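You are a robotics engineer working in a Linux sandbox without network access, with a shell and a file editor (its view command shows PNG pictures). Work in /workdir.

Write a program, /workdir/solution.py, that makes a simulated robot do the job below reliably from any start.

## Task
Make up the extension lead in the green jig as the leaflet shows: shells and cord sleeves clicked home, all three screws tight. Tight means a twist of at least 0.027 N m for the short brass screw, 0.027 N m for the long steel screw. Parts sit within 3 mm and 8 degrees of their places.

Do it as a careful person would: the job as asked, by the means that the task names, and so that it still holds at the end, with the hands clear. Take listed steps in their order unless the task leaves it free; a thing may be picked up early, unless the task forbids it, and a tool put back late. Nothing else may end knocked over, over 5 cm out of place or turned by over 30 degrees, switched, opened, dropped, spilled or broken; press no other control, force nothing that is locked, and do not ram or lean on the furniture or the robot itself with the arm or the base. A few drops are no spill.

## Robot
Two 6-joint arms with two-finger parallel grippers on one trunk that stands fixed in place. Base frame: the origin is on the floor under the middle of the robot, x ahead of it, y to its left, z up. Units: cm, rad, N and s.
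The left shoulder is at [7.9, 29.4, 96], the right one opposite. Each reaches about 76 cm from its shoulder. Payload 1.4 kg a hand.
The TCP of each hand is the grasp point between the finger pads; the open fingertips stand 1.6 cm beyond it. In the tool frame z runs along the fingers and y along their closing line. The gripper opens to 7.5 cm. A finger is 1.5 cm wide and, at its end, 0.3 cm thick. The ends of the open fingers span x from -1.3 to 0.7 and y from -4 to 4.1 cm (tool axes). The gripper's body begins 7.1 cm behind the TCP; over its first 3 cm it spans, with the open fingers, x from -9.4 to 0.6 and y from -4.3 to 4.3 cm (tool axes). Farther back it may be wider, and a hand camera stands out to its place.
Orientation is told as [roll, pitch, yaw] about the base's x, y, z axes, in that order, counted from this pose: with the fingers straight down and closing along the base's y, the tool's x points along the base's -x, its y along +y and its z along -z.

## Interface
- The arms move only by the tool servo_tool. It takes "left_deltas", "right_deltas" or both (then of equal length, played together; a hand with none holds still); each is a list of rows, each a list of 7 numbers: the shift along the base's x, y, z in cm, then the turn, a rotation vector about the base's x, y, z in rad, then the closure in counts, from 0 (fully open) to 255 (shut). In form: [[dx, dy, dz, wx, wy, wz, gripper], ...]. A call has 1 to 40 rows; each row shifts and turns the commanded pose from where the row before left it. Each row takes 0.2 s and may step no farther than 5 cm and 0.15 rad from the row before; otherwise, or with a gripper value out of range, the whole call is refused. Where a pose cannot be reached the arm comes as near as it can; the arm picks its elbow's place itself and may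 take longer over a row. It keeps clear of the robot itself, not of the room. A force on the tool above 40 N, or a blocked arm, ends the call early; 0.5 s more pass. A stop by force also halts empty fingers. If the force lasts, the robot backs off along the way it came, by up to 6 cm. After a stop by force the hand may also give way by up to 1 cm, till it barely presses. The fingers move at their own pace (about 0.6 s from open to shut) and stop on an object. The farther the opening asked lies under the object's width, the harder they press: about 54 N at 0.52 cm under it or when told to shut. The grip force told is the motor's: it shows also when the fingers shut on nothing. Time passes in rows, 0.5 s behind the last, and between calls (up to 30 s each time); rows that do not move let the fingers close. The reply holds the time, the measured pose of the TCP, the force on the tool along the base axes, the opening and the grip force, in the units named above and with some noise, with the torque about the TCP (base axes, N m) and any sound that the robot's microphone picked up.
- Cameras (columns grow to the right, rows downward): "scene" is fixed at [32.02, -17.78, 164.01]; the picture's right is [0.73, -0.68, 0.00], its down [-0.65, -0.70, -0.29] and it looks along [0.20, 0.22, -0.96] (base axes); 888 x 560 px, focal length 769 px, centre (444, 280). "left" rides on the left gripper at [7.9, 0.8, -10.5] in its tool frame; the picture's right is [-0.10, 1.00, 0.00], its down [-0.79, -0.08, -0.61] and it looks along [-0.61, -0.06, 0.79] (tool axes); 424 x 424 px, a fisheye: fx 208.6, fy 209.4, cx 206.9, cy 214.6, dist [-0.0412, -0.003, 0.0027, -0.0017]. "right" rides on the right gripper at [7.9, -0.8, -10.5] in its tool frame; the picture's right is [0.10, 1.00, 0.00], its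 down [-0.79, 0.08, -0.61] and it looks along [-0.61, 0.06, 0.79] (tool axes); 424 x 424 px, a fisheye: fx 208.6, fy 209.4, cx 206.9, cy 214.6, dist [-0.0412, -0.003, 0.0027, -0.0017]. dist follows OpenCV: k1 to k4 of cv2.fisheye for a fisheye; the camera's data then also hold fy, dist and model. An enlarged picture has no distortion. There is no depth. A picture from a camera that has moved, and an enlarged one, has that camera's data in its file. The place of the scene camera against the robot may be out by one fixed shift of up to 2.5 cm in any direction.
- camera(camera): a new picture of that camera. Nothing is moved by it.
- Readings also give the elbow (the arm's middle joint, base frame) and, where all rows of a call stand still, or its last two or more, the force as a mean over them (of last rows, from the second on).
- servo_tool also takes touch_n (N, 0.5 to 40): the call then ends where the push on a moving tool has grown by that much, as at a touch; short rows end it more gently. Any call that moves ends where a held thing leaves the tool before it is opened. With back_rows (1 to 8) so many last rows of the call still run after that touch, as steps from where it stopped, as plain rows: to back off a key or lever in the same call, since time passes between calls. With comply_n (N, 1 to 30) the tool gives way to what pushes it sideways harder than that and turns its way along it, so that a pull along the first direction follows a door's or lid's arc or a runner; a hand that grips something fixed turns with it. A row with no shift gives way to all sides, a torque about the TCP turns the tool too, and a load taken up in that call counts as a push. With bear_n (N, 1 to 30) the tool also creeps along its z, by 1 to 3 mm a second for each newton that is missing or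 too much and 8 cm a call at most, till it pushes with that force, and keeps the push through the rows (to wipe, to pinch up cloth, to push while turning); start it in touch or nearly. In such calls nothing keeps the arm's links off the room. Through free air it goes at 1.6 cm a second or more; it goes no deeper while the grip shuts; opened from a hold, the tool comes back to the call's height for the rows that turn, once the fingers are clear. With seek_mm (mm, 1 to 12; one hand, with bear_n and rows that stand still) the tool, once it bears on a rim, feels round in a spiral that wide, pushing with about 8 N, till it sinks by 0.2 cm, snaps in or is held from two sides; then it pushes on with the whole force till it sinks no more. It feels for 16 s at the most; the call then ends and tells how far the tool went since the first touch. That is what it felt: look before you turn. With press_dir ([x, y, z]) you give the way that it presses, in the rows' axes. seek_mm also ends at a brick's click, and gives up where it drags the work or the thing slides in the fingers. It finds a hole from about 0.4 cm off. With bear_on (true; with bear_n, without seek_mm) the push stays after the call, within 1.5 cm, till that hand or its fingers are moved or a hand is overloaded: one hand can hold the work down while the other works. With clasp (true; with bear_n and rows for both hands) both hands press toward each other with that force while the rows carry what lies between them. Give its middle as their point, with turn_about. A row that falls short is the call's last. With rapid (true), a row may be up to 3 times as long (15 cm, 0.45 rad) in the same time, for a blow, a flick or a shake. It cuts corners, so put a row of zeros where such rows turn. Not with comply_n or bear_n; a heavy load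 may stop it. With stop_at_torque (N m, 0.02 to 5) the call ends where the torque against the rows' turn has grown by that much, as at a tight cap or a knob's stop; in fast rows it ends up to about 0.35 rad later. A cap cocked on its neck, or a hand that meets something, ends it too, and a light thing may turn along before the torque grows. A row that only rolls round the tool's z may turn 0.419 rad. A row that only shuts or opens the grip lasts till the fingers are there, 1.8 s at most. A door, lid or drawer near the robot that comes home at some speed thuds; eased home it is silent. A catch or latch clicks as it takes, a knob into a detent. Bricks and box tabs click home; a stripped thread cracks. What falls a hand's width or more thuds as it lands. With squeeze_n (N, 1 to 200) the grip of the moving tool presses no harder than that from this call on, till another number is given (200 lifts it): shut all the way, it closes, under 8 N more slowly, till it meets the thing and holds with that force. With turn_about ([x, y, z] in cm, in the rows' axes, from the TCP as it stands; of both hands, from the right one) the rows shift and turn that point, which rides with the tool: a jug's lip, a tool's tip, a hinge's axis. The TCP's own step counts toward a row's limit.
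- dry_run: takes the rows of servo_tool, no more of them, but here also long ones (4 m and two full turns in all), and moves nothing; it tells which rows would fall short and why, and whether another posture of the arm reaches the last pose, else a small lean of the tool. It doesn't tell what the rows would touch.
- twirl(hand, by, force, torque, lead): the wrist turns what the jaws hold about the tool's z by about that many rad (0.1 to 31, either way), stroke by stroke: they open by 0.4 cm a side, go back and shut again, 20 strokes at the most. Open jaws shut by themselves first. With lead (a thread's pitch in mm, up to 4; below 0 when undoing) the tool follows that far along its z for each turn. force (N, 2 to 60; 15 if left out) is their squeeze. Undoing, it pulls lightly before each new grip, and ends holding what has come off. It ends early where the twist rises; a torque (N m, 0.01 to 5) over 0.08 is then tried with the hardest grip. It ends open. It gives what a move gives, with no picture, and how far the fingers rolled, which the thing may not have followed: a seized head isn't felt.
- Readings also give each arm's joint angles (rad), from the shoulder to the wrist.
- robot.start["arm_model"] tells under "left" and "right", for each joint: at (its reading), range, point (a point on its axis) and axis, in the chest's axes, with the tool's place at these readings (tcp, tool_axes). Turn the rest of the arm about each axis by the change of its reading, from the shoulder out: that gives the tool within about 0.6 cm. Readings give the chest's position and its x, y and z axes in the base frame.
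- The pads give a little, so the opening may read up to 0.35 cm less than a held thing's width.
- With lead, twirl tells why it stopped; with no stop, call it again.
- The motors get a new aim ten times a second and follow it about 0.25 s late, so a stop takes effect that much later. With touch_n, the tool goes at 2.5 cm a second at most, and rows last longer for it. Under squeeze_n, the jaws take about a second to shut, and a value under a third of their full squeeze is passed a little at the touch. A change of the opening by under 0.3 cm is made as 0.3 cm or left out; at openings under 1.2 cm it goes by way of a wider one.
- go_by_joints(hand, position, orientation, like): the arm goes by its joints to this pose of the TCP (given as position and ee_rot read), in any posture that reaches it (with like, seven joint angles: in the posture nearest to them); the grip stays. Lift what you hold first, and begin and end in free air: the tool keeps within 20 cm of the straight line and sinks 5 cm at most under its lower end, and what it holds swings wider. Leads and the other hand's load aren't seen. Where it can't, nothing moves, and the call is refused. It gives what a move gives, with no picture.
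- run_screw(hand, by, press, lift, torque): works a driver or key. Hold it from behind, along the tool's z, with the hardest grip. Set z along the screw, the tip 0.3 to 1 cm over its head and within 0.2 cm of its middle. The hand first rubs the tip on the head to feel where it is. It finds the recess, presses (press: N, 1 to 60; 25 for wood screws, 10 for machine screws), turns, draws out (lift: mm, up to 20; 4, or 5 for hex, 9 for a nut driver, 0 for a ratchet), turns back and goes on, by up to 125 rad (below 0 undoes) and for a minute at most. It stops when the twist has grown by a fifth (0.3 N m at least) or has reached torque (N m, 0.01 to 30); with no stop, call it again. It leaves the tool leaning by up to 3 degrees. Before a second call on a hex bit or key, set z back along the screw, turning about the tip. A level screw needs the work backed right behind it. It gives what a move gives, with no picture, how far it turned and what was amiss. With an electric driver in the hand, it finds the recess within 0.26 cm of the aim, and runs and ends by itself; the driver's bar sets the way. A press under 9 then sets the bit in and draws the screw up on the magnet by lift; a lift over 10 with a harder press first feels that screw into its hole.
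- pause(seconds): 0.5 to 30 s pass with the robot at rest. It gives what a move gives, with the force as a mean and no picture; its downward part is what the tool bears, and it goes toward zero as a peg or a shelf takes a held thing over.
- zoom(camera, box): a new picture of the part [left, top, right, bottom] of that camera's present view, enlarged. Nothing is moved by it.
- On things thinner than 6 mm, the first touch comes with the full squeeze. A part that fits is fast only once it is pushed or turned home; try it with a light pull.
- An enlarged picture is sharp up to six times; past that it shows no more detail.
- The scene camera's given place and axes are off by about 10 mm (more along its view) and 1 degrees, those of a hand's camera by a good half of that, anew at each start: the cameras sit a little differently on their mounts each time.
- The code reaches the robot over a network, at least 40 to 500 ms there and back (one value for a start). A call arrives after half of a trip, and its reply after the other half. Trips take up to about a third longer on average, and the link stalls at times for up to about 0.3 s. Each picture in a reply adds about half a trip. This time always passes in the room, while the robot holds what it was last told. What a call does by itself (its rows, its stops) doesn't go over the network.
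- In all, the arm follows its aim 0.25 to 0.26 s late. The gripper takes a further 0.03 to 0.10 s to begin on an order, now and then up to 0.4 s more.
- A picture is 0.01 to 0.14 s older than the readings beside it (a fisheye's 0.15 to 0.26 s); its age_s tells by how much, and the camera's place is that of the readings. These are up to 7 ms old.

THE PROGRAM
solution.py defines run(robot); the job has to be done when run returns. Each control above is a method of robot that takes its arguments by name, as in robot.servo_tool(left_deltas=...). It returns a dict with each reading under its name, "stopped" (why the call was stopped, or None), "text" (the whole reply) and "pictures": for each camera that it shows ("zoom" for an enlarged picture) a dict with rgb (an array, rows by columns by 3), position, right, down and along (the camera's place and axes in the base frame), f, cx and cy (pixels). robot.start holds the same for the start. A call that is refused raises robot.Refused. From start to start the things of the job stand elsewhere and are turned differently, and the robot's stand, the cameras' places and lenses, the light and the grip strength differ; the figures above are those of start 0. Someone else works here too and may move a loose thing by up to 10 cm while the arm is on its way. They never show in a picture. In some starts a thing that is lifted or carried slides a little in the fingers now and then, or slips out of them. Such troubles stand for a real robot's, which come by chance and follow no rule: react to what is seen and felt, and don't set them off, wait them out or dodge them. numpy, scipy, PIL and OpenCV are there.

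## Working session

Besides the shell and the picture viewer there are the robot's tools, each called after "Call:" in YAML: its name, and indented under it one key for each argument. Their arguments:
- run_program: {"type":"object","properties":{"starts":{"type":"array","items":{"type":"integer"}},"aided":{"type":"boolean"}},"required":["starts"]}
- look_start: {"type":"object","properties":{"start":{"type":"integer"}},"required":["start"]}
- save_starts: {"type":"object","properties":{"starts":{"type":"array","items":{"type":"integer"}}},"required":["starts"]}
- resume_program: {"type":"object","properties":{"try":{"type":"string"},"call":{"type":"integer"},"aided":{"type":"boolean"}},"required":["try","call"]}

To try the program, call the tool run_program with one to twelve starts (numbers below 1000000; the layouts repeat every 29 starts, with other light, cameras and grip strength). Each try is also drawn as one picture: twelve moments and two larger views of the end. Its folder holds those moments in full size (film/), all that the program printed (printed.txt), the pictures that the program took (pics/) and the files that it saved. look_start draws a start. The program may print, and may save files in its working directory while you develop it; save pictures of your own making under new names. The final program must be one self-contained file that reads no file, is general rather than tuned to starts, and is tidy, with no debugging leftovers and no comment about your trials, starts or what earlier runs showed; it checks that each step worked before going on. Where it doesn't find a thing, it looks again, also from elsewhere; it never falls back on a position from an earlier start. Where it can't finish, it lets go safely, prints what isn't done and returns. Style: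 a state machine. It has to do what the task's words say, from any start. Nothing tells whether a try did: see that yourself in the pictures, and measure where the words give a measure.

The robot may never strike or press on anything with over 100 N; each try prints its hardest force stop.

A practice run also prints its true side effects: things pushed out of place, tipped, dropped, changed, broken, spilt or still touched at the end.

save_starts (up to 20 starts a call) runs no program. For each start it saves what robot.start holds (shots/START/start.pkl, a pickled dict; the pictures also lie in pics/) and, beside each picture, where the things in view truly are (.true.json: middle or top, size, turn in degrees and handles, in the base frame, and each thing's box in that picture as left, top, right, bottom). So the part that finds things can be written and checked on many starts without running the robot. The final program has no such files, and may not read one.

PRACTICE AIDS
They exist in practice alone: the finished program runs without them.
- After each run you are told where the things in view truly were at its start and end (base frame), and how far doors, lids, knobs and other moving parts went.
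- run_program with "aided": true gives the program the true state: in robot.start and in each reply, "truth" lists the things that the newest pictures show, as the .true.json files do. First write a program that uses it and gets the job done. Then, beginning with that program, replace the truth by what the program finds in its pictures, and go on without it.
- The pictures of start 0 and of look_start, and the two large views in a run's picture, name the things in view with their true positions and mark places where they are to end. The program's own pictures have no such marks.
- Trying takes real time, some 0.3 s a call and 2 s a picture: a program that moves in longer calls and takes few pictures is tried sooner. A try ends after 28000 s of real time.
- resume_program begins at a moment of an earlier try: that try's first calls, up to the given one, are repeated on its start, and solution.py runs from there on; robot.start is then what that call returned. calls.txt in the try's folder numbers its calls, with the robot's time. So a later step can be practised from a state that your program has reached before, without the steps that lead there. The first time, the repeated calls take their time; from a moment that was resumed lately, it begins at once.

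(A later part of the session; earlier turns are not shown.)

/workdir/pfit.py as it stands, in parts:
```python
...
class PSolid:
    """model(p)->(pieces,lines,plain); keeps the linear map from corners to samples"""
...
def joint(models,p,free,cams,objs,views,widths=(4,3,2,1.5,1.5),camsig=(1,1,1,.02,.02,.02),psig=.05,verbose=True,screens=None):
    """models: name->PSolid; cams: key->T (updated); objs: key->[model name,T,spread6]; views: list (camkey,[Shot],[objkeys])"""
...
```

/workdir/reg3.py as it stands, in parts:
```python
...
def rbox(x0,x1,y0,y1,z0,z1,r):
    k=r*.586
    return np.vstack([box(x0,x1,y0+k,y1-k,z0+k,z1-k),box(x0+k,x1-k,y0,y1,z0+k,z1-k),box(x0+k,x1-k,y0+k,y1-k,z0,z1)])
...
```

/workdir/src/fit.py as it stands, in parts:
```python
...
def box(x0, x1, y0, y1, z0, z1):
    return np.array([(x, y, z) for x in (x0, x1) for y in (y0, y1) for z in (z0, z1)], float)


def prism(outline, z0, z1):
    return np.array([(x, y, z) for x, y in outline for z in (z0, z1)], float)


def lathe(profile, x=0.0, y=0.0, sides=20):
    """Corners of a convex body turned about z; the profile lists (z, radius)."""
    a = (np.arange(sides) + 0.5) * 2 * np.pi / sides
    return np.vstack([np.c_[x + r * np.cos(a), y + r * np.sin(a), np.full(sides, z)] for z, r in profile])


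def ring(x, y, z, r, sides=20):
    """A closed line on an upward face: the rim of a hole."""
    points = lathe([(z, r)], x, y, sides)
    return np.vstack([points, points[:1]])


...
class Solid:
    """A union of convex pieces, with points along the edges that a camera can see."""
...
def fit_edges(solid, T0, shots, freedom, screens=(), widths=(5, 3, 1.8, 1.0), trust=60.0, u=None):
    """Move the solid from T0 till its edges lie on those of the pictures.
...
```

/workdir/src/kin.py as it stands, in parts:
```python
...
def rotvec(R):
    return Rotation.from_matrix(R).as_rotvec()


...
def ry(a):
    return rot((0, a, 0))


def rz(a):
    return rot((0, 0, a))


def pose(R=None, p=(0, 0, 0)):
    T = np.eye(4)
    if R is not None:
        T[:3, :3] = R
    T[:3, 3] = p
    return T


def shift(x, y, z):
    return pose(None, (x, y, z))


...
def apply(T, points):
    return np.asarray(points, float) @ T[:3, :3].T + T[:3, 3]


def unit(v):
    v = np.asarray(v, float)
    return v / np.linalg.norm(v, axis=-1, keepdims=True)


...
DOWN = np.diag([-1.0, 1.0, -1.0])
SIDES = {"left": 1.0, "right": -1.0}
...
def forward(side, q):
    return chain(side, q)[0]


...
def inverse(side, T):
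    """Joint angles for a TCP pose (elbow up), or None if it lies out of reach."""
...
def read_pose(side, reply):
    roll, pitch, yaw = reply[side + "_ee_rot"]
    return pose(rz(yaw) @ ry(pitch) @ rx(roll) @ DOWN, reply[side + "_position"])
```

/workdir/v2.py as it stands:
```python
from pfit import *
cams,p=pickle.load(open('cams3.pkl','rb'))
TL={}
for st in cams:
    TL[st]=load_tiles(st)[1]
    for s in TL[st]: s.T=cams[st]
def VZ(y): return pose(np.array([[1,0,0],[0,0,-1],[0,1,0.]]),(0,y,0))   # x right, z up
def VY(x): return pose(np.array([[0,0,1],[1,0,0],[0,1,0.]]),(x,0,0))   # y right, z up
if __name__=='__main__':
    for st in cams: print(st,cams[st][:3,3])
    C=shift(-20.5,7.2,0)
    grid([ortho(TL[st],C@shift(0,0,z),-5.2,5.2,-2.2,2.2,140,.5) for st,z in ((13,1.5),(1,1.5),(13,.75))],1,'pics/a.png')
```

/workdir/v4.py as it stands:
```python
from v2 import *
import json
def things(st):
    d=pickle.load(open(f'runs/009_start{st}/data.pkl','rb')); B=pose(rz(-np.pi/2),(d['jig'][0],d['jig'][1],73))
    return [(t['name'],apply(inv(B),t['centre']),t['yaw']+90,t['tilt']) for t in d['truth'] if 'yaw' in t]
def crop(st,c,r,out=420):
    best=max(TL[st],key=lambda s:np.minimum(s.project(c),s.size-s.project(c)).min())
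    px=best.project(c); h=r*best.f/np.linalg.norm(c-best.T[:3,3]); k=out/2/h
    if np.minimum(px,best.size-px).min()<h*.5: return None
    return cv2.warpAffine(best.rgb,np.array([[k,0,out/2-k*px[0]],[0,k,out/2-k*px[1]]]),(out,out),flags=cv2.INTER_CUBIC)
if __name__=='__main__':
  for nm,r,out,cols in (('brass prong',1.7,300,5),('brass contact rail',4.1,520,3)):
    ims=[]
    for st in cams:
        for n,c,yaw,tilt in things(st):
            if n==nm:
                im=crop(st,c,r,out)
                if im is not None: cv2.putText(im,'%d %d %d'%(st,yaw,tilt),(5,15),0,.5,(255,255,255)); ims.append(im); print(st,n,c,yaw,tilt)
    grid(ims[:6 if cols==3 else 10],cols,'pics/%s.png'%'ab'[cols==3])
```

View /workdir/pics/a.png

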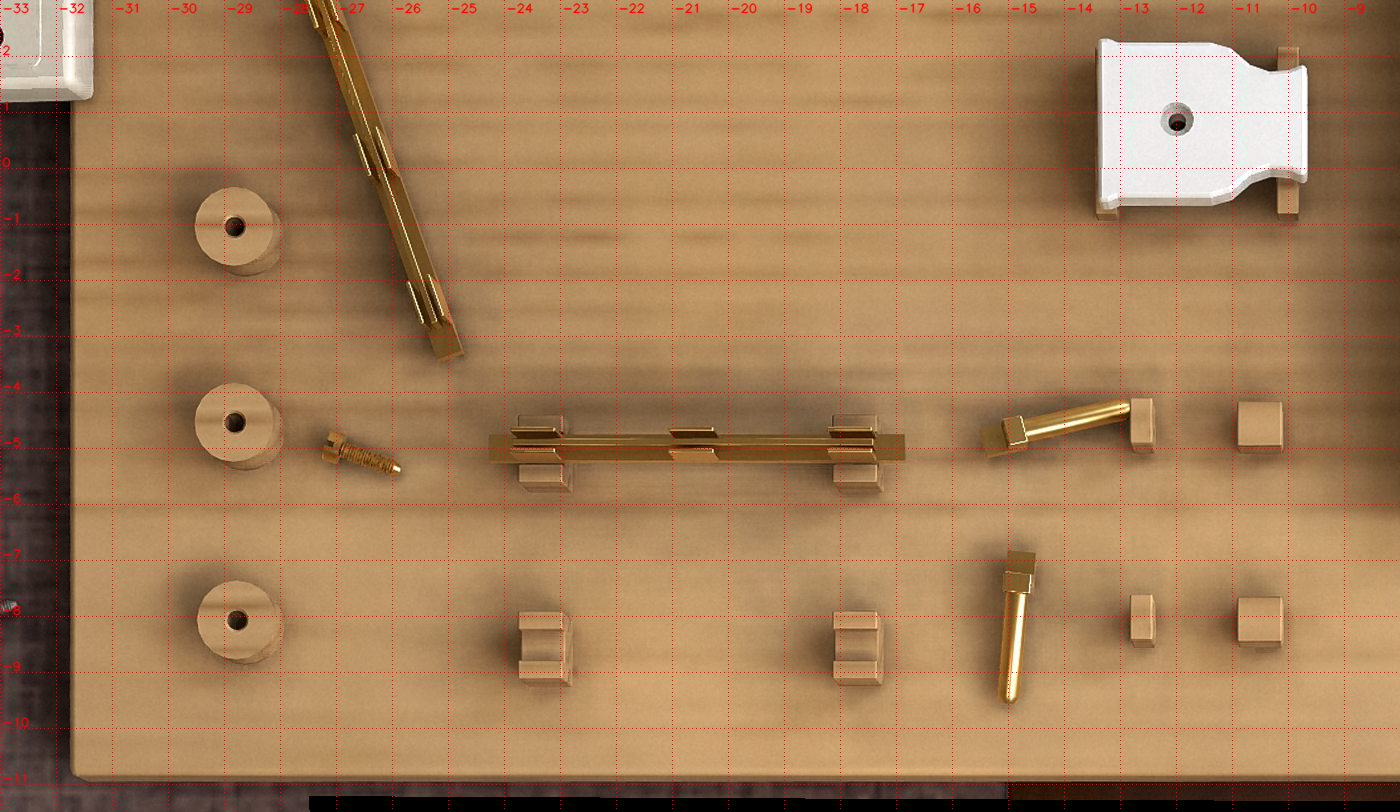

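View /workdir/pics/b.png

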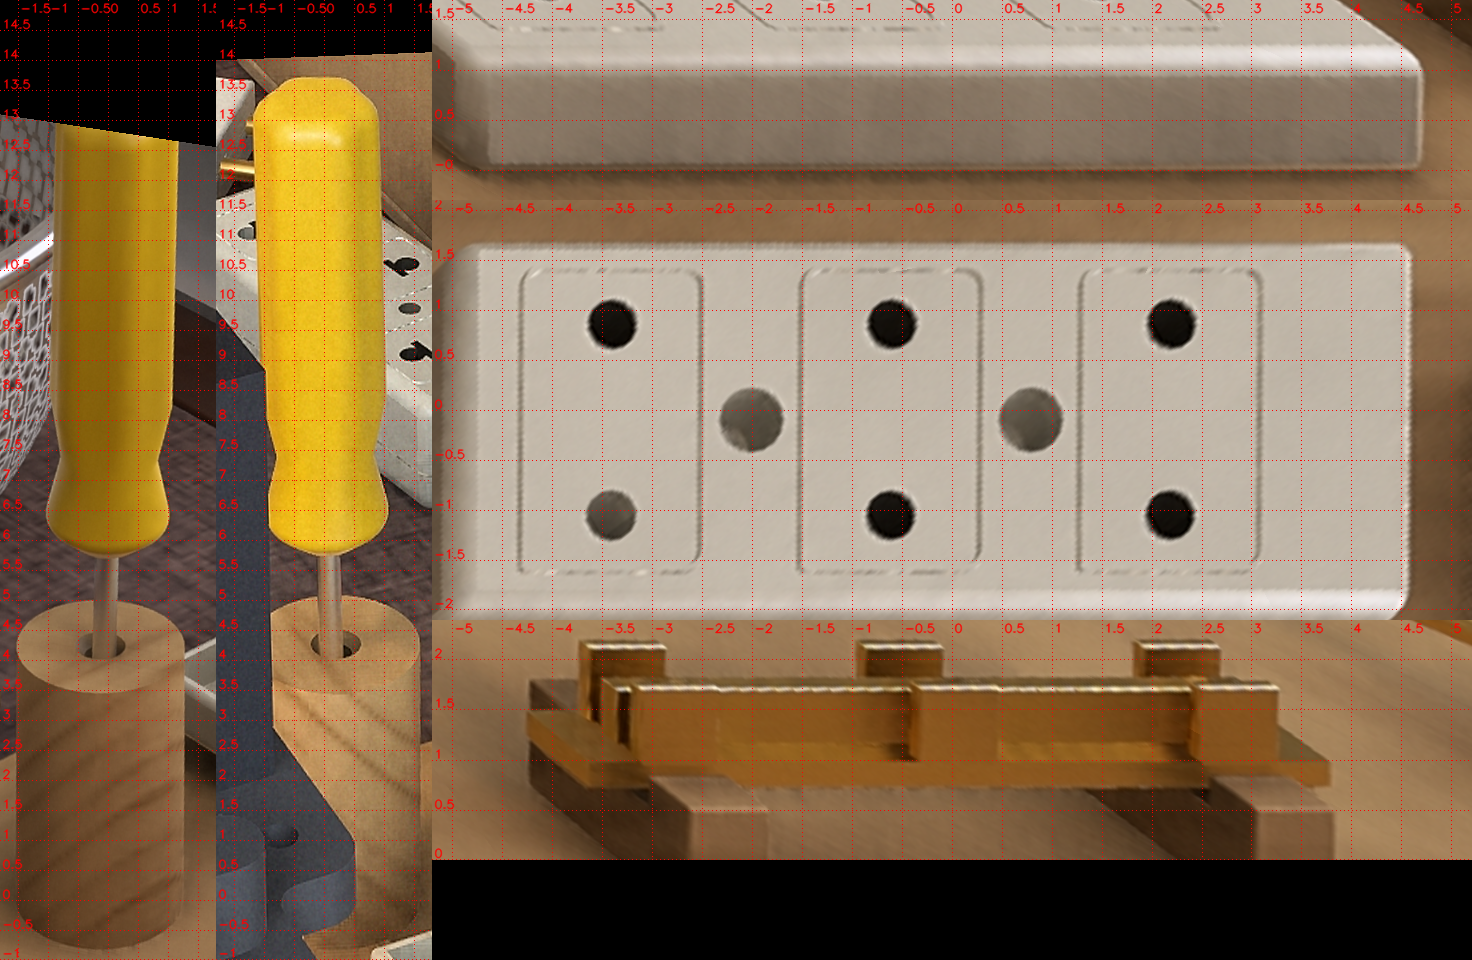

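```bash
cd /workdir; cat > pm.py <<'E'
from pfit import *
import reg2
from reg3 import rbox
def mirror(P): return [P,P*(1,-1,1)]
def alongx(P): return P[:,[2,1,0]]
def rect(x0,x1,y0,y1,z): return np.array([(x0,y0,z),(x1,y0,z),(x1,y1,z),(x0,y1,z),(x0,y0,z)],float)
def jig(p):
    P,_,_=reg2.jig(p); P[0]=rbox(-7.5,7.5,-6.2,6.2,.1,p['jt'],p['jr']); return P,[],[]
def board(p):
    P=[box(p['bx0'],38,p['b0'],p['b1'],-1,0)];L=[]
    for y in (-1,-4.5,-8): P.append(lathe([(-.05,p['spr']),(p['sph'],p['spr'])],-28.8,y)); L.append(ring(-28.8,y,p['sph'],p['sphole'],12))
    P.append(lathe([(-.05,p['hr']),(p['hh'],p['hr'])],-28.8,6.3,32)); L.append(ring(-28.8,6.3,p['hh'],p['hhole']))
    for y in (-5,-8.5):
        for x in (-20.5-p['rhx'],-20.5+p['rhx']):
            P.append(box(x-.4,x+.4,y-p['rhw'],y+p['rhw'],-.05,p['rhf']))
            for s in (1,-1): P.append(box(x-.4,x+.4,y+s*p['rhi'],y+s*p['rhw'],p['rhf']-.05,p['rhh']))
    for y in (-4.5,-8):
        P+=[box(p['pa0'],p['pa1'],y-p['paw'],y+p['paw'],-.05,p['pah']),box(p['pb0'],p['pb1'],y-p['paw'],y+p['paw'],-.05,p['pbh'])]
    P+=[box(p['ua0'],p['ua1'],.8-p['uaw'],.8+p['uaw'],-.05,.6),box(p['ub0'],p['ub1'],.8-p['uaw'],.8+p['uaw'],-.05,.6)]
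    P+=[box(p['la0'],p['la1'],7-p['law'],7+p['law'],-.05,.6),box(p['ca0'],p['ca1'],7.2-p['caw'],7.2+p['caw'],-.05,.6)]
    for y in (3.2,-2.6):
        P+=[box(p['sa0'],p['sa1'],y-p['saw'],y+p['saw'],-.05,.6),box(p['sb0'],p['sb1'],y-p['sbw'],y+p['sbw'],-.05,p['sbh'])]
    return P,L,[]
def cream_lower(p):
    a,b,h,w,e,f=p['cx'],p['cy'],p['ch'],p['cw'],p['ce'],p['cf']
    P=[box(-a,a,-b,b,0,f),box(-a,-a+w,-b,b,0,h)]+mirror(box(-a,a,b-w,b,0,h))+mirror(box(e,a,p['cn'],b,0,h))+[box(e,a,-b,b,0,p['cnz'])];L=[]
    for x in (p['s1'],p['s2']): P.append(lathe([(f-.05,p['br']),(p['bh'],p['br'])],x,0)); L.append(ring(x,0,p['bh']-.05,p['bhole'],12))
    for x in (p['t1'],p['t2']):
        for s in (1,-1):
            sec=[(p['ti'],f-.05),(p['to'],f-.05),(p['to'],p['th']),(p['tt'],p['th']),(p['ti'],p['tk'])]
            P+=mirror(np.array([(x+d,.95+s*y,z) for d in(-.3,.3) for y,z in sec]))
    for s in (1,-1):
        sec=[(p['ei'],f-.05),(p['eo'],f-.05),(p['eo'],p['eh']),(p['et'],p['eh']),(p['ei'],p['ek'])]
        P+=mirror(np.array([(p['rc']+s*x,.95+d,z) for d in(-.25,.25) for x,z in sec]))
    return P,L,[]
def cream_upper(p):
    a,b,h,k=p['ux'],p['uy'],p['uh'],p['uk']
    P=[np.vstack([box(-a,a,-b+k,b-k,0,h-k),box(-a+k,a-k,-b,b,0,h-k),box(-a+k,a-k,-b+k,b-k,0,h)])]
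    L=[ring(x,0,h,p['ucb'],16) for x in (p['s1'],p['s2'])]+[ring(p['rc']+d*2.8,y,h,p['uhole'],16) for d in(-1,0,1) for y in (.95,-.95)]
    return P,L,[]
def outline(p): return [(-1.85,p['w0']),(-1.68,p['w0']),(-1.5,p['w1']),(p['x2'],p['w1']),(p['x3'],p['w3']),(p['x4'],p['w4']),(1.15,p['w5']),(1.45,p['w5']),(1.73,p['w7']),(1.85,p['w7'])]
def white_upper(p):
    o=outline(p);h=p['wh']
    def part(pts): return prism([(x,s*y) for x,y in pts for s in(1,-1)],0,h)
    P=[part(o[0:3]),part(o[2:6]),part(o[5:7]),part(o[6:8]),part(o[7:10])]
    return P,[ring(p['s3'],0,h,p['wcb'],16)],[]
def white_lower(p):
    o=outline(p);h=p['wh'];w=p['ww'];f=p['wf']
    def part(pts): return prism([(x,s*y) for x,y in pts for s in(1,-1)],0,f)
    P=[part(o[0:3]),part(o[2:6]),part(o[5:7]),part(o[6:8]),part(o[7:10])]
    for (x0,y0),(x1,y1) in zip(o[:-1],o[1:]): P+=mirror(prism([(x0,y0),(x1,y1),(x1,y1-w),(x0,y0-w)],0,h))
    P+=[box(-1.85,p['fi'],-p['fn0'],p['fn0'],0,h),box(-1.85,p['fi'],-1.35,1.35,0,p['fnz'])]+mirror(box(-1.85,p['fi'],p['fn1'],1.38,0,h))
    P+=mirror(box(-1.75,p['k1'],p['k2'],p['k3'],0,p['kh']))+mirror(box(p['m0'],p['m1'],p['m2'],1.3,0,p['mh']))
    P+=mirror(box(p['n0'],p['n1'],p['wn'],.8,0,h))+[box(p['n0'],p['n1'],-.8,.8,0,p['wnz'])]+mirror(box(p['n2'],1.85,p['wn'],.88,0,h))+[box(p['n2'],1.85,-.88,.88,0,p['wnz'])]
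    P.append(lathe([(0.05,p['wbr']),(p['wbh'],p['wbr'])],p['s3'],0))
    return P,[ring(p['s3'],0,p['wbh'],p['wbhole'],12)],[]
def tube(pts,r):
    out=[]
    for a,b in zip(pts[:-1],pts[1:]):
        a,b=np.array(a),np.array(b);t=unit(b-a);n=unit(np.cross(t,(0,0,1)));m=np.cross(t,n);an=np.arange(12)*np.pi/6
        c=r*(np.cos(an)[:,None]*n+np.sin(an)[:,None]*m); out.append(np.vstack([a-.02*t+c,b+.02*t+c]))
    return out
def sleeve(k):
    def m(p):
        z=p['sz']
        P=[rbox(0,p['sl'],-p['sw'],p['sw'],-p['sh'],p['sh'],p['sr']),box(-p['nl'],.1,-p['nw'],p['nw'],p['nz0'],p['nz1'])]
        w=[(-p['nl'],p[k+'y0'],z),(p[k+'x1'],p[k+'y1'],z),(p[k+'x2'],p[k+'y2'],z),(p[k+'x3'],p['wy'],z),(p[k+'x4'],p['wy'],z)]
        for t in tube(w,p['wr'])+tube([(p[k+'x4'],p['wy'],z),(p[k+'x5'],p['wy'],z)],.06): P+=mirror(t)
        return P,[],[]
    return m
def prong(p):
    P=[alongx(lathe([(-1.35,p['qr0']),(p['qx0'],p['qr']),(p['qx1']+.05,p['qr'])],p['qz'],0,16))]
    P.append(box(p['qx1'],p['qx2'],-p['qw'],p['qw'],p['qz1'],p['qz2']))
    P.append(np.vstack([box(p['qx3'],1.35,-p['qw2'],p['qw2'],p['qz3'],p['qz4']),box(p['qx3']+p['qc'],1.35-p['qc'],-p['qw2']+p['qc'],p['qw2']-p['qc'],-.35,p['qz4'])]))
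    return P,[],[]
def rail(p):
    a,w=p['ra'],p['rw']
    P=[np.vstack([box(-a,a,-w,w,p['rz0'],p['rz1']),box(-a+p['rc2'],a-p['rc2'],-w+p['rc1'],w-p['rc1'],-.55,p['rz1'])]),box(-p['rwx'],p['rwx'],-p['rwt'],p['rwt'],p['rz1']-.05,p['rwz'])]
    for x in (-2.8,0,2.8): P+=mirror(box(x-p['rcl'],x+p['rcl'],p['rci'],p['rco'],p['rz1']-.05,p['rcz']))
    return P,[],[]
def screw(k):
    def m(p):
        L=p[k+'L']
        return [lathe([(-p[k+'hh'],p[k+'hr']),(0,p[k+'hr'])],sides=16),lathe([(-L,p[k+'r0']),(-L+p[k+'tl'],p[k+'r']),(-.1,p[k+'r'])],sides=12)],[],[]
    return m
def driver(p):
    return [lathe([(.5,p['dr']),(6.4,p['dr'])],sides=12),lathe([(p['dz0'],p['dr0']),(p['dz1'],p['dr1']),(p['dz2'],p['dr2'])],sides=24),lathe([(p['dz2'],p['dr2']),(p['dz3'],p['dr3']),(p['dz4'],p['dr4']),(p['dz5'],p['dr5']),(13.4,p['dr6'])],sides=24)],[],[]
cams,p=pickle.load(open('cams3.pkl','rb'))
p.update(jt=1.3,jr=.15,pt=2.75,pt2=2.55,rz=1.88,p3x=4.3,p2x=3.65,b2x=5.05)
new=dict(bx0=-31.8,spr=.7,sph=.9,sphole=.19,hr=1.4,hh=4.2,hhole=.4,rhx=2.8,rhw=.58,rhi=.28,rhf=.75,rhh=1.15,pa0=-12.8,pa1=-12.4,paw=.4,pah=1.1,pb0=-10.9,pb1=-10.1,pbh=.8,
 ua0=-13.4,ua1=-13,uaw=1.5,ub0=-10.25,ub1=-9.85,la0=-13.55,la1=-9.6,law=.9,ca0=-24.1,ca1=-16.9,caw=1.4,sa0=14.7,sa1=16.5,saw=.55,sb0=13.75,sb1=14.15,sbw=.35,sbh=.9,
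 cx=4.8,cy=1.83,ch=.9,cw=.21,ce=4.08,cf=.2,cn=.28,cnz=.7,s1=-1.92,s2=.88,br=.38,bh=.88,bhole=.17,t1=-2.9,t2=1.9,ti=.28,to=.43,tt=.39,th=.7,tk=.5,ei=3.73,eo=3.88,et=3.82,eh=.5,ek=.4,rc=-.52,
 ux=4.8,uy=1.85,uh=1.2,uk=.09,ucb=.32,uhole=.25,w0=1.42,w1=1.36,x2=.15,x3=.5,w3=1.26,x4=.83,w4=.97,w5=.84,w7=.95,wh=.7,s3=-.47,wcb=.3,ww=.13,wf=.15,fi=-1.67,fn0=.74,fn1=1.16,fnz=.5,
 k1=-.78,k2=.56,k3=.65,kh=.7,m0=-.75,m1=-.67,m2=.7,mh=.5,n0=1.14,n1=1.5,n2=1.67,wn=.3,wnz=.5,wbr=.38,wbh=.7,wbhole=.16,
 sz=0.,sl=1.8,sw=.45,sh=.43,sr=.08,nl=1.05,nw=.25,nz0=-.1,nz1=.1,wy=.95,wr=.09,Wy0=.1,Wx1=-1.35,Wy1=.22,Wx2=-1.95,Wy2=.82,Wx3=-2.3,Wx4=-2.75,Wx5=-3.15,Ky0=.1,Kx1=-1.25,Ky1=.25,Kx2=-1.42,Ky2=.85,Kx3=-1.55,Kx4=-1.7,Kx5=-2.12,
 qr0=.1,qx0=-1.2,qr=.2,qx1=.6,qz=.15,qx2=.95,qw=.25,qz1=-.05,qz2=.35,qx3=.62,qw2=.25,qz3=-.25,qz4=-.05,qc=.07,
 ra=3.7,rw=.25,rz0=-.45,rz1=-.28,rc1=.1,rc2=.1,rwx=3.2,rwt=.03,rwz=.3,rcl=.4,rci=.17,rco=.22,rcz=.55,
 SL=1.8,Shh=.25,Shr=.27,Sr0=.05,Stl=.15,Sr=.15,BL=1.4,Bhh=.25,Bhr=.27,Br0=.05,Btl=.15,Br=.15,
 dr=.19,dz0=6.2,dr0=.8,dz1=6.5,dr1=1.0,dz2=7.4,dr2=.85,dz3=8.2,dr3=1.0,dz4=12.6,dr4=1.05,dz5=13.1,dr5=.9,dr6=.55)
p.update(new)
MODELS=dict(jig=(jig,.12),board=(board,.12),cream_lower=(cream_lower,.1),cream_upper=(cream_upper,.1),white_upper=(white_upper,.06),white_lower=(white_lower,.06),W=(sleeve('W'),.06),K=(sleeve('K'),.06),prong=(prong,.05),rail=(rail,.08),S=(screw('S'),.04),B=(screw('B'),.04),driver=(driver,.15))
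E
cat > reg4.py <<'E'
from pm import *
from v4 import things,TL
import time
M={k:PSolid(f,p,s) for k,(f,s) in MODELS.items()}
objs={'board':['board',np.eye(4),np.zeros(6)]}
fix=np.array([.05,.05,.01,.002,.002,.01]); loose=np.array([.1,.1,.05,.05,.03,.03])
views=[]
for st in cams:
    o={'jig':['jig',np.eye(4),np.array([.005,.005,0,0,0,.001])],'cl':['cream_lower',shift(-20.5,7.2,.6),fix],'wl':['white_lower',shift(-11.5,7,.6),fix],'wu':['white_upper',shift(-11.5,.8,.6),fix],
       'W':['W',shift(14.8,3.2,1.05),fix*2],'K':['K',shift(14.8,-2.6,1.05),fix*2]}
    for i,(n,c,yaw,tilt) in enumerate(things(st)):
        R=rz(np.radians(yaw))
        if n=='cream upper shell' and tilt==0: o['cu']=['cream_upper',pose(R,c-(0,0,.6)),fix*2]
        if n in('brass prong','brass contact rail'):
            mn='prong' if 'prong' in n else 'rail'
            c2=[R@ry(np.radians(-tilt))] if tilt<30 else [R@rx(np.pi/2),R@rx(-np.pi/2)]
            r=[fit_edges(M[mn].solid,pose(x,c),TL[st],[(pose(x,c),loose*2)],widths=(5,3,2,1.5)) for x in c2]
            T,sc=max(r,key=lambda a:a[1]); print(st,mn,tilt,round(sc,2))
            if sc>.35: o[mn+str(i)]=[mn,T,loose]
        if 'screw' in n and 'driver' not in n:
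            mn='S' if 'steel' in n else 'B'; L=p[mn+'L']; r=[]
            for a in np.arange(16)*np.pi/8:
                T=pose(rz(a)@ry(np.radians(tilt)),c)@shift(0,0,L/2); r.append(fit_edges(M[mn].solid,T,TL[st],[(pose(rz(a),c),[.1,.1,.02,0,.02,.2])],widths=(6,4,2,1.5)))
            T,sc=max(r,key=lambda a:a[1]); print(st,mn,tilt,round(sc,2),c,yaw,apply(T,(0,0,-L/2)),T[:3,2])
            if sc>.35: o[mn+str(i)]=[mn,T,np.array([.03,.03,.05,.03,.03,0])]
        if n=='yellow flat screwdriver': o['dr']=['driver',shift(-28.8,6.3,0),np.array([.05,.05,.01,.03,.03,0])]
    objs.update({k+'@%d'%st:v for k,v in o.items()})
    views.append((st,TL[st],[k+'@%d'%st for k in o]+['board']))
pickle.dump((objs,[(v[0],v[2]) for v in views]),open('objs.pkl','wb'))
E
time python3 reg4.py
```

```text
1 prong 9 0.66
1 rail 0 0.64
1 prong 9 0.64
1 rail 0 0.65
1 B 82 0.47 [-26.6  -5.    0.2] -19.0 [-26.633  -5.034   0.2  ] [-0.934  0.327  0.145]
1 S 84 0.43 [-38.2  -3.8  -0.8] 74.0 [-38.314  -3.731  -0.797] [-0.237 -0.969  0.074]
1 S 85 0.47 [-34.   -7.7  -0.8] 103.0 [-34.033  -7.717  -0.8  ] [-0.924 -0.368  0.109]
13 prong 9 0.66
13 rail 95 0.59
13 prong 9 0.81
13 rail 0 0.65
13 B 82 0.56 [-19.8  -1.6   0.2] 250.0 [-19.837  -1.614   0.199] [0.334 0.93  0.154]
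13 S 84 0.45 [-27.6   3.1   0.2] 255.0 [-27.567   2.998   0.198] [0.307 0.941 0.141]
13 S 84 0.46 [-18.    0.6   0.2] 25.0 [-17.994   0.5     0.199] [-0.896 -0.434  0.098]
4 prong 90 0.67
4 rail 0 0.52
4 prong 9 0.58
4 rail 90 0.52
4 S 84 0.67 [-27.7  -9.4   0.2] -63.0 [-27.76   -9.378   0.204] [-0.454  0.885  0.107]
18 prong 9 0.59
18 rail 0 0.5
18 prong 0 0.65
18 rail 0 0.6
18 B 82 0.52 [-23.8  -4.2   0.2] 97.0 [-23.891  -4.254   0.192] [-0.857 -0.494  0.147]
18 S 84 0.68 [-25.8  -7.4   0.2] -8.0 [-25.952  -7.45    0.191] [-0.427 -0.899  0.1  ]
18 S 84 0.71 [-29.4  -5.7   0.2] 22.0 [-29.491  -5.754   0.194] [ 0.051 -0.992  0.113]
8 prong 9 0.25
8 rail 0 0.35
8 prong 27 0.15
8 rail 0 0.09
8 S 84 0.56 [-21.8  -5.3   0.2] 14.0 [-21.771  -5.377   0.197] [-0.984 -0.144  0.109]
real	0m23.984s
user	0m21.867s
sys	0m3.388s
```

```bash
cd /workdir; cat > reg5.py <<'E'
from pm import *
from v4 import things,TL
M={k:PSolid(f,p,s) for k,(f,s) in MODELS.items()}
objs,vw=pickle.load(open('objs.pkl','rb'))
objs={k:v for k,v in objs.items() if not(k.endswith('@8') and v[0] in('rail','prong'))}
views=[(st,TL[st],[o for o in oks if o in objs]) for st,oks in vw]
def screens(ck,ok):
    T=objs[ok][1]
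    if ok=='board': return [(M[objs[o][0]].solid,objs[o][1],-.012) for o in objs if o.endswith('@%d'%ck) and objs[o][0] in('jig','cream_lower','cream_upper','white_upper','white_lower','W','K','driver')]
    if objs[ok][0] in ('rail','prong','S','B','driver'): return [(M['board'].solid,np.eye(4),-.012)]
    return []
free=[k for k in new if k not in ('SL','BL','ra')]+'pt pt2 rz r0 r1 ry b0 b1 jr'.split()
joint(M,p,free,cams,objs,views,widths=(5,4,3,2,1.5,1.2),psig=.05,screens=screens)
for k in objs:
    if objs[k][0] in('jig','cream_lower','cream_upper','white_upper','white_lower','W','K','driver'): print(k,objs[k][1][:3,3],np.degrees(rotvec(objs[k][1][:3,:3])).round(1))
pickle.dump((cams,p,objs),open('fit5.pkl','wb'))
E
time python3 reg5.py | sed 's/np.float64//g'
```

```text
bx0=-31.940(2) spr=0.699(1) sph=0.875(3) sphole=0.185(3) hr=1.541(2) hh=4.274(4) hhole=0.282(6) rhx=2.801(2) rhw=0.594(1) rhi=0.290(2) rhf=0.744(4) rhh=1.033(2) pa0=-12.788(3) pa1=-12.409(3) paw=0.388(1) pah=1.023(4) pb0=-10.887(4) pb1=-10.105(4) pbh=0.717(3) ua0=-13.391(4) ua1=-13.041(7) uaw=1.486(3) ub0=-10.165(5) ub1=-9.783(4) la0=-13.383(4) la1=-9.491(4) law=0.897(3) ca0=-24.101(32) ca1=-16.869(30) caw=1.379(17) sa0=14.857(10) sa1=16.614(11) saw=0.498(4) sb0=13.791(11) sb1=14.180(12) sbw=0.226(7) sbh=0.915(19) cx=4.771(2) cy=1.808(1) ch=0.891(2) cw=0.177(1) ce=4.090(3) cf=0.198(50) cn=0.296(4) cnz=0.685(6) s1=-1.908(3) s2=0.896(3) br=0.376(2) bh=0.889(3) bhole=0.170(50) t1=-2.913(3) t2=1.892(3) ti=0.272(3) to=0.421(2) tt=0.423(2) th=0.734(2) tk=0.524(11) ei=3.745(4) eo=3.935(3) et=3.936(11) eh=0.543(5) ek=0.409(7) rc=-0.504(2) ux=4.809(4) uy=1.852(3) uh=1.081(4) uk=0.112(5) ucb=0.323(3) uhole=0.246(2) w0=1.442(2) w1=1.380(1) x2=0.138(5) x3=0.491(3) w3=1.288(2) x4=0.841(3) w4=0.985(3) w5=0.874(1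) w7=0.967(2) wh=0.629(1) s3=-0.455(2) wcb=0.294(3) ww=0.001(1) wf=0.004(2) fi=-1.861(2) fn0=0.731(8) fn1=1.178(8) fnz=0.488(4) k1=-0.751(3) k2=0.651(2) k3=0.654(2) kh=0.658(3) m0=-0.731(3) m1=-0.736(3) m2=0.627(5) mh=0.451(4) n0=1.169(3) n1=1.526(3) n2=1.664(3) wn=0.303(3) wnz=0.501(4) wbr=0.381(2) wbh=0.677(3) wbhole=0.157(5) sz=0.025(6) sl=1.792(10) sw=0.432(4) sh=0.472(6) sr=0.058(16) nl=1.070(8) nw=0.247(3) nz0=-0.059(10) nz1=0.152(6) wy=0.948(2) wr=0.103(1) Wy0=0.108(14) Wx1=-1.364(12) Wy1=0.241(8) Wx2=-1.944(14) Wy2=0.816(9) Wx3=-2.290(15) Wx4=-2.727(10) Wx5=-3.134(11) Ky0=0.106(17) Kx1=-1.239(10) Ky1=0.248(13) Kx2=-1.363(11) Ky2=0.872(10) Kx3=-1.527(22) Kx4=-1.692(13) Kx5=-2.109(14) qr0=0.101(2) qx0=-1.200(50) qr=0.025(3) qx1=0.627(4) qz=0.105(11) qx2=0.969(4) qw=0.239(3) qz1=0.006(42) qz2=0.353(10) qx3=0.630(5) qw2=0.253(3) qz3=-0.253(15) qz4=-0.001(10) qc=0.066(13) rw=0.179(1) rz0=-0.427(8) rz1=-0.433(4) rc1=0.081(4) rc2=0.106(18) rwx=3.160(4) rwt=0.001(1) rwz=0.361(4) rcl=0.397(1) rci=0.187(1) rco=0.188(1) rcz=0.596(5) Shh=0.253(4) Shr=0.274(2) Sr0=0.021(11) Stl=0.168(18) Sr=0.096(1) Bhh=0.257(6) Bhr=0.267(3) Br0=0.001(20) Btl=0.139(22) Br=0.128(3) dr=0.192(4) dz0=6.185(25) dr0=0.793(36) dz1=6.367(17) dr1=1.024(6) dz2=7.426(30) dr2=0.812(8) dz3=8.273(38) dr3=1.031(6) dz4=12.604(50) dr4=1.044(7) dz5=13.111(23) dr5=1.016(11) dr6=0.619(37) pt=2.695(4) pt2=2.505(5) rz=1.830(3) r0=-1.291(3) r1=-0.948(3) ry=1.290(4) b0=-10.687(1) b1=10.616(2) jr=0.153(2)
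{'jig@1': (0.65), 'W@1': (0.7), 'board': (0.51), 'wu@1': (0.85), 'prong0@1': (0.6), 'wl@1': (0.61), 'cl@1': (0.71), 'rail3@1': (0.64), 'rail1@1': (0.62), 'prong2@1': (0.61), 'B10@1': (0.48), 'S11@1': (0.53), 'S12@1': (0.53), 'K@1': (0.63), 'jig@13': (0.75), 'prong2@13': (0.8), 'wu@13': (0.87), 'prong0@13': (0.65), 'cl@13': (0.73), 'wl@13': (0.58), 'B10@13': (0.6), 'S12@13': (0.42), 'S11@13': (0.49), 'rail1@13': (0.57), 'rail3@13': (0.67), 'cu@13': (0.86), 'W@13': (0.73), 'K@13': (0.63), 'jig@4': (0.68), 'K@4': (0.49), 'W@4': (0.71), 'wl@4': (0.54), 'wu@4': (0.76), 'prong2@4': (0.64), 'cu@4': (0.86), 'cl@4': (0.73), 'dr@4': (0.74), 'rail1@4': (0.51), 'rail3@4': (0.48), 'prong0@4': (0.62), 'S10@4': (0.55), 'jig@18': (0.47), 'W@18': (0.02), 'K@18': (0.07), 'wl@18': (0.53), 'wu@18': (0.71), 'prong0@18': (0.51), 'prong2@18': (0.54), 'rail3@18': (0.51), 'cu@18': (0.84), 'cl@18': (0.72), 'B10@18': (0.48), 'dr@18': (0.71), 'S11@18': (0.59), 'S12@18': (0.59), 'rail1@18': (0.62), 'jig@8': (0.62), 'W@8': (0.7), 'wu@8': (0.32), 'wl@8': (0.56), 'cl@8': (0.71), 'S10@8': (0.59), 'cu@8': (0.11), 'dr@8': (0.68), 'K@8': (0.56)}
jig@1 [0.014 0.017 0.   ] [0. 0. 0.]
cl@1 [-20.471   7.179   0.612] [ 0.4  0.  -0. ]
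wl@1 [-11.483   7.005   0.604] [0.2 0.2 0.1]
wu@1 [-11.484   0.813   0.594] [0.  0.2 0.2]
W@1 [14.805  3.196  1.053] [ 0.1 -0.1  0.2]
K@1 [14.797 -2.61   1.05 ] [-0.  -0.   0.4]
jig@13 [0.015 0.017 0.   ] [ 0.  0. -0.]
cl@13 [-20.471   7.181   0.614] [0.4 0.1 0. ]
wl@13 [-11.486   7.004   0.61 ] [0.  0.3 0.2]
wu@13 [-11.488   0.812   0.602] [0.1 0.1 0.1]
W@13 [14.804  3.192  1.05 ] [ 0.1 -0.   0.1]
K@13 [14.798 -2.614  1.048] [0.  0.  0.5]
cu@13 [-41.075  -2.287  -1.006] [ -0.9   0.1 101.2]
jig@4 [-0.056  0.078  0.   ] [0.  0.  0.1]
cl@4 [-20.562   7.215   0.595] [-0.5 -0.1  0.1]
wl@4 [-11.546   7.031   0.626] [0.4 0.4 0.7]
wu@4 [-11.547   0.83    0.606] [0.5 0.5 0.1]
W@4 [14.93   3.164  1.046] [-0.   0.  -0.2]
K@4 [14.955 -2.631  1.038] [-0.  -0.3 -0.3]
cu@4 [-20.153  -0.227  -0.022] [-0.6  0.  38.9]
dr@4 [-28.748   6.488   0.008] [ 1.4 -1.   0. ]
jig@18 [0.047 0.059 0.   ] [0.  0.  0.1]
cl@18 [-20.487   7.239   0.59 ] [-0.2  0.2  0.1]
wl@18 [-11.47    7.036   0.624] [ 0.6 -0.7 -0.4]
wu@18 [-11.496   0.816   0.609] [ 0.6 -0.3  0.1]
W@18 [14.404  3.45   1.028] [-0.  -0.1 -2. ]
K@18 [14.225 -2.595  1.002] [-0.1  0.3 -2.7]
cu@18 [-20.47    0.543   0.048] [ 0.5  0.  -0.1]
dr@18 [-28.956   6.396   0.   ] [0.3 1.7 0. ]
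jig@8 [-0.033  0.065  0.   ] [0.  0.  0.1]
cl@8 [-20.529   7.205   0.588] [-0.5 -0.2  0. ]
wl@8 [-11.524   7.025   0.615] [0.2 0.1 0.4]
wu@8 [-11.507   0.823   0.599] [0.1 0.2 0. ]
W@8 [14.869  3.179  1.049] [-0.1  0.  -0.2]
K@8 [14.886 -2.612  1.045] [ 0.  -0.2 -0.2]
cu@8 [-47.276  -7.323  -0.995] [-0.   0.2 24.7]
dr@8 [-28.704   6.485   0.005] [ 1.5 -0.8  0. ]
real	3m47.995s
user	6m50.223s
sys	0m14.186s
```

```bash
cd /workdir; cat > src/parts.py <<'E'
from fit import *

# ---------------------------------------------------------------- the things of the job
# Board and jig axes: x toward the cord ends, y away from the robot, z up from the board's top.


def mirrored(*pieces):
    return [p * (1, s, 1) for p in pieces for s in (1, -1)]


def rounded(x0, x1, y0, y1, z0, z1, k):
    return np.vstack([box(x0, x1, y0 + k, y1 - k, z0 + k, z1 - k), box(x0 + k, x1 - k, y0, y1, z0 + k, z1 - k),
                      box(x0 + k, x1 - k, y0 + k, y1 - k, z0, z1)])


def wire(points, radius):
    pieces, a = [], np.arange(12) * np.pi / 6
    for p, q in zip(np.array(points[:-1]), np.array(points[1:])):
        t = unit(np.r_[q - p, 0])
        rim = radius * (np.outer(np.cos(a), (-t[1], t[0], 0)) + np.outer(np.sin(a), (0, 0, 1)))
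        pieces.append(np.vstack([np.r_[p, 0] - 0.02 * t + rim, np.r_[q, 0] + 0.02 * t + rim]))
    return pieces


JIG_TOP, BLOCK_Y, PLUG_X, PLUG_Y = 1.4, -2.6, 2.2, 3.2
BLOCK_SEAM, PLUG_SEAM = 0.9, 0.7
BLOCK_SCREWS, PLUG_SCREW, RAIL_X, POLE_Y = (-1.9, 0.9), -0.46, -0.5, 0.95
DRIVER_STAND = np.array([-28.8, 6.3, 4.25])
TABLE_Z = -1.0


def jig_pieces():
    def pin(x, y, top):
        return lathe([(JIG_TOP - 0.05, 0.197), (top - 0.31, 0.197), (top, 0.065)], x, y, 16)
    pieces = [rounded(-7.5, 7.5, -6.2, 6.2, 0.2, JIG_TOP, 0.11), box(-1.29, -0.95, 1.91, 4.49, 1.3, 1.9)]
    for s in (1, -1):
        pieces += [pin(x, BLOCK_Y + s * y, 2.8) for x, y in ((4.1, 2.1), (-4.1, 2.1), (5.05, 1.2), (-5.05, 1.2))]
        pieces += [pin(x, PLUG_Y + s * y, 2.6) for x, y in ((0.65, 1.65), (3.65, 1.2), (4.3, 0.75))]
    return pieces


def board_pieces():
    pieces = [box(-31.95, 37.95, -10.68, 10.65, TABLE_Z, 0),
              lathe([(-0.05, 1.4), (DRIVER_STAND[2], 1.4)], *DRIVER_STAND[:2], 24),
              box(-13.4, -13.0, -0.7, 2.3, -0.05, 0.6), box(-10.2, -9.8, -0.7, 2.3, -0.05, 0.6),
              box(-13.4, -9.5, 6.1, 7.9, -0.05, 0.6), box(-24.1, -16.9, 5.8, 8.6, -0.05, 0.6)]
    pieces += [lathe([(-0.05, 0.7), (0.9, 0.7)], -28.8, y, 16) for y in (-1.0, -4.5, -8.0)]
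    for y in (-5.0, -8.5):
        for x in (-23.3, -17.7):
            pieces += [box(x - 0.4, x + 0.4, y - 0.59, y + 0.59, -0.05, 0.75)]
            pieces += [box(x - 0.4, x + 0.4, y + s * 0.29, y + s * 0.59, 0.7, 1.05) for s in (1, -1)]
    for y in (-4.5, -8.0):
        pieces += [box(-12.8, -12.4, y - 0.39, y + 0.39, -0.05, 1.05), box(-10.9, -10.1, y - 0.39, y + 0.39, -0.05, 0.75)]
    for y in (3.2, -2.6):
        pieces += [box(14.8, 16.6, y - 0.5, y + 0.5, -0.05, 0.6), box(13.75, 14.15, y - 0.25, y + 0.25, -0.05, 0.95)]
    return pieces


def block_lower():
    h = BLOCK_SEAM
    pieces = [box(-4.79, 4.79, -1.83, 1.83, 0, 0.2), box(-4.79, -4.6, -1.83, 1.83, 0, h), box(4.09, 4.79, -1.83, 1.83, 0, 0.69)]
    pieces += mirrored(box(-4.79, 4.79, 1.63, 1.83, 0, h), box(4.09, 4.79, 0.3, 1.83, 0, h))
    pieces += [lathe([(0.15, 0.38), (0.89, 0.38)], x, 0, 16) for x in BLOCK_SCREWS]
    tab = ((0.28, 0.15), (0.43, 0.15), (0.43, 0.73), (0.4, 0.73), (0.28, 0.52))
    stop = ((3.75, 0.15), (3.93, 0.15), (3.93, 0.54), (3.88, 0.54), (3.75, 0.41))
    for s in (1, -1):
        pieces += mirrored(*[np.array([(x + d, POLE_Y + s * y, z) for d in (-0.3, 0.3) for y, z in tab]) for x in (-2.9, 1.9)])
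        pieces += mirrored(np.array([(RAIL_X + s * x, POLE_Y + d, z) for d in (-0.25, 0.25) for x, z in stop]))
    return Solid(pieces, 0.1, [ring(x, 0, 0.89, 0.23, 12) for x in BLOCK_SCREWS])


def block_upper():
    a, b, h, k = 4.8, 1.85, 1.13, 0.11
    body = np.vstack([box(-a, a, k - b, b - k, 0, h - k), box(k - a, a - k, -b, b, 0, h - k), box(k - a, a - k, k - b, b - k, 0, h)])
    holes = [ring(x, 0, h, 0.32, 16) for x in BLOCK_SCREWS]
    holes += [ring(RAIL_X + x, y, h, 0.246, 16) for x in (-2.8, 0, 2.8) for y in (POLE_Y, -POLE_Y)]
    return Solid([body], 0.1, holes)


PLUG_OUTLINE = ((-1.85, 1.43), (-1.68, 1.43), (-1.5, 1.37), (0.14, 1.37), (0.49, 1.28), (0.84, 0.98), (1.15, 0.86),
                (1.45, 0.86), (1.73, 0.96), (1.85, 0.96))


def plug_slab(height):
    return [prism([(x, s * y) for x, y in PLUG_OUTLINE[a:b] for s in (1, -1)], 0, height)
            for a, b in ((0, 3), (2, 6), (5, 7), (6, 8), (7, 10))]


def plug_lower():
    h = 0.68
    pieces = plug_slab(0.15)
    for (x0, y0), (x1, y1) in zip(PLUG_OUTLINE[:-1], PLUG_OUTLINE[1:]):
        pieces += mirrored(prism([(x0, y0), (x1, y1), (x1, y1 - 0.14), (x0, y0 - 0.14)], 0, h))
    pieces += [box(-1.85, -1.66, -0.74, 0.74, 0, h), box(-1.85, -1.66, -1.35, 1.35, 0, 0.49), box(1.16, 1.52, -0.8, 0.8, 0, 0.5),
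               box(1.67, 1.85, -0.88, 0.88, 0, 0.5), lathe([(0.05, 0.38), (h, 0.38)], PLUG_SCREW, 0, 16)]
    pieces += mirrored(box(-1.85, -1.66, 1.17, 1.38, 0, h), box(-1.75, -0.76, 0.56, 0.66, 0, h), box(-0.75, -0.67, 0.65, 1.3, 0, 0.48),
                       box(1.16, 1.52, 0.3, 0.8, 0, h), box(1.67, 1.85, 0.3, 0.88, 0, h))
    return Solid(pieces, 0.07, [ring(PLUG_SCREW, 0, h, 0.16, 12)])


def sleeve(bends, end):
    lead = [(-1.05, 0.1)] + bends
    return Solid([rounded(0, 1.8, -0.44, 0.44, -0.45, 0.45, 0.04), box(-1.07, 0.1, -0.25, 0.25, -0.1, 0.14)]
                 + mirrored(*wire(lead, 0.1), *wire([bends[-1], (end, POLE_Y)], 0.06)), 0.07)


def prong():
    pin = lathe([(-1.35, 0.1), (-1.2, 0.2), (0.68, 0.2)], 0.15, 0, 16)[:, ::-1]
    foot = np.vstack([box(0.63, 1.35, -0.25, 0.25, -0.25, -0.02), box(0.7, 1.28, -0.18, 0.18, -0.35, -0.02)])
    return Solid([pin, box(0.63, 0.97, -0.24, 0.24, -0.05, 0.35), foot], 0.05)


def rail():
    strip = np.vstack([box(-3.7, 3.7, -0.24, 0.24, -0.43, -0.27), box(-3.6, 3.6, -0.14, 0.14, -0.55, -0.27)])
    clips = mirrored(*[box(x - 0.4, x + 0.4, 0.16, 0.21, -0.3, 0.56) for x in (-2.8, 0, 2.8)])
    return Solid([strip, box(-3.18, 3.18, -0.03, 0.03, -0.3, 0.33)] + clips, 0.08)


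def screw(length):
    """Its origin is the top of the head, and z points from the tip to the head."""
    return Solid([lathe([(-0.255, 0.272), (0, 0.272)], sides=16),
                  lathe([(-length, 0.04), (0.17 - length, 0.145), (-0.1, 0.145)], sides=12)], 0.04)


def driver():
    """Its origin is the middle of the blade's edge."""
    return Solid([lathe([(0.9, 0.19), (6.4, 0.19)], sides=12), lathe([(6.18, 0.8), (6.4, 1.02), (7.42, 0.82)], sides=24),
                  lathe([(7.42, 0.82), (8.27, 1.03), (13.0, 1.04), (13.4, 0.62)], sides=24)], 0.15)


SOLIDS = {
    "jig": Solid(jig_pieces(), 0.12),
    "board": Solid(board_pieces(), 0.12, [ring(-28.8, y, 0.9, 0.19, 12) for y in (-1.0, -4.5, -8.0)]),
    "cream lower shell": block_lower(),
    "cream upper shell": block_upper(),
    "white lower shell": plug_lower(),
    "white upper shell": Solid(plug_slab(0.66), 0.07, [ring(PLUG_SCREW, 0, 0.68, 0.295, 16)]),
    "black sleeve": sleeve([(-1.24, 0.25), (-1.38, 0.86), (-1.53, POLE_Y), (-1.7, POLE_Y)], -2.11),
    "white sleeve": sleeve([(-1.36, 0.24), (-1.94, 0.82), (-2.29, POLE_Y), (-2.73, POLE_Y)], -3.13),
    "prong": prong(),
    "rail": rail(),
    "steel screw": screw(1.8),
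    "brass screw": screw(1.4),
    "screwdriver": driver(),
}
E
cat > solution.py <<'E'
import sys; sys.path.insert(0,'/workdir/src')
from kin import *
import pickle
def run(robot):
    cmd={s:read_pose(s,robot.start) for s in SIDES}; out={}
    def go(T,g,n=20):
        rows={}
        for s in SIDES:
            q0=inverse(s,cmd[s]); q1=inverse(s,T[s]); rr=[]
            for i in range(n+2):
                X=forward(s,q0+(q1-q0)*min(1,(i+1)/n))
                rr.append(list(X[:3,3]-cmd[s][:3,3])+list(rotvec(X[:3,:3]@cmd[s][:3,:3].T))+[g[s]]); cmd[s]=X
            rows[s+'_deltas']=rr
        return robot.servo_tool(**rows)
    def snap(key,r,shots):
        out[key]={'r':{k:v for k,v in r.items() if k!='pictures'},'p':[(c,(robot.zoom(camera=c,box=b)['pictures']['zoom'] if b else robot.camera(camera=c)['pictures'][c])) for c,b in shots]}
    T={s:pose(DOWN,(45,14*SIDES[s],86)) for s in SIDES}
    for g in (0,128,255):
        r=go(T,{s:g for s in SIDES},12 if g==0 else 3)
        snap('own%d'%g,r,[('right',None),('right',[107,115,307,315]),('left',[107,115,307,315]),('right',[157,165,257,265])])
    for i,(R,p,g) in enumerate([(rz(0),(45,-2,88),0),(rz(0),(45,-2,88),255),(rz(1.57),(45,-2,88),0),(rz(1.57),(45,-2,88),255),(rz(-1.57),(45,-6,88),128)]):
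        r=go({'left':pose(rz(-1.5)@ry(-.9)@DOWN,(45,14,92)),'right':pose(R@DOWN,p)},{'left':0,'right':g},20)
        snap('other%d'%i,r,[('left',None),('left',[107,60,307,260]),('scene',None)])
    pickle.dump(out,open('data.pkl','wb'))
E
python3 -c "
import sys; sys.path.insert(0,'src')
import time;t=time.time()
from parts import *
print(time.time()-t,{k:len(s.points) for k,s in SOLIDS.items()})
print(inverse('left',pose(rz(-1.5)@ry(-.9)@DOWN,(45,14,92))))"
```

```text
2.1585073471069336 {'jig': 5122, 'board': 5818, 'cream lower shell': 1974, 'cream upper shell': 1014, 'white lower shell': 1377, 'white upper shell': 496, 'black sleeve': 1098, 'white sleeve': 1412, 'prong': 922, 'rail': 1186, 'steel screw': 696, 'brass screw': 576, 'screwdriver': 1860}
[-0.14862093  0.41254057  1.6904455   0.77090322 -0.87033703 -1.22634058]
```

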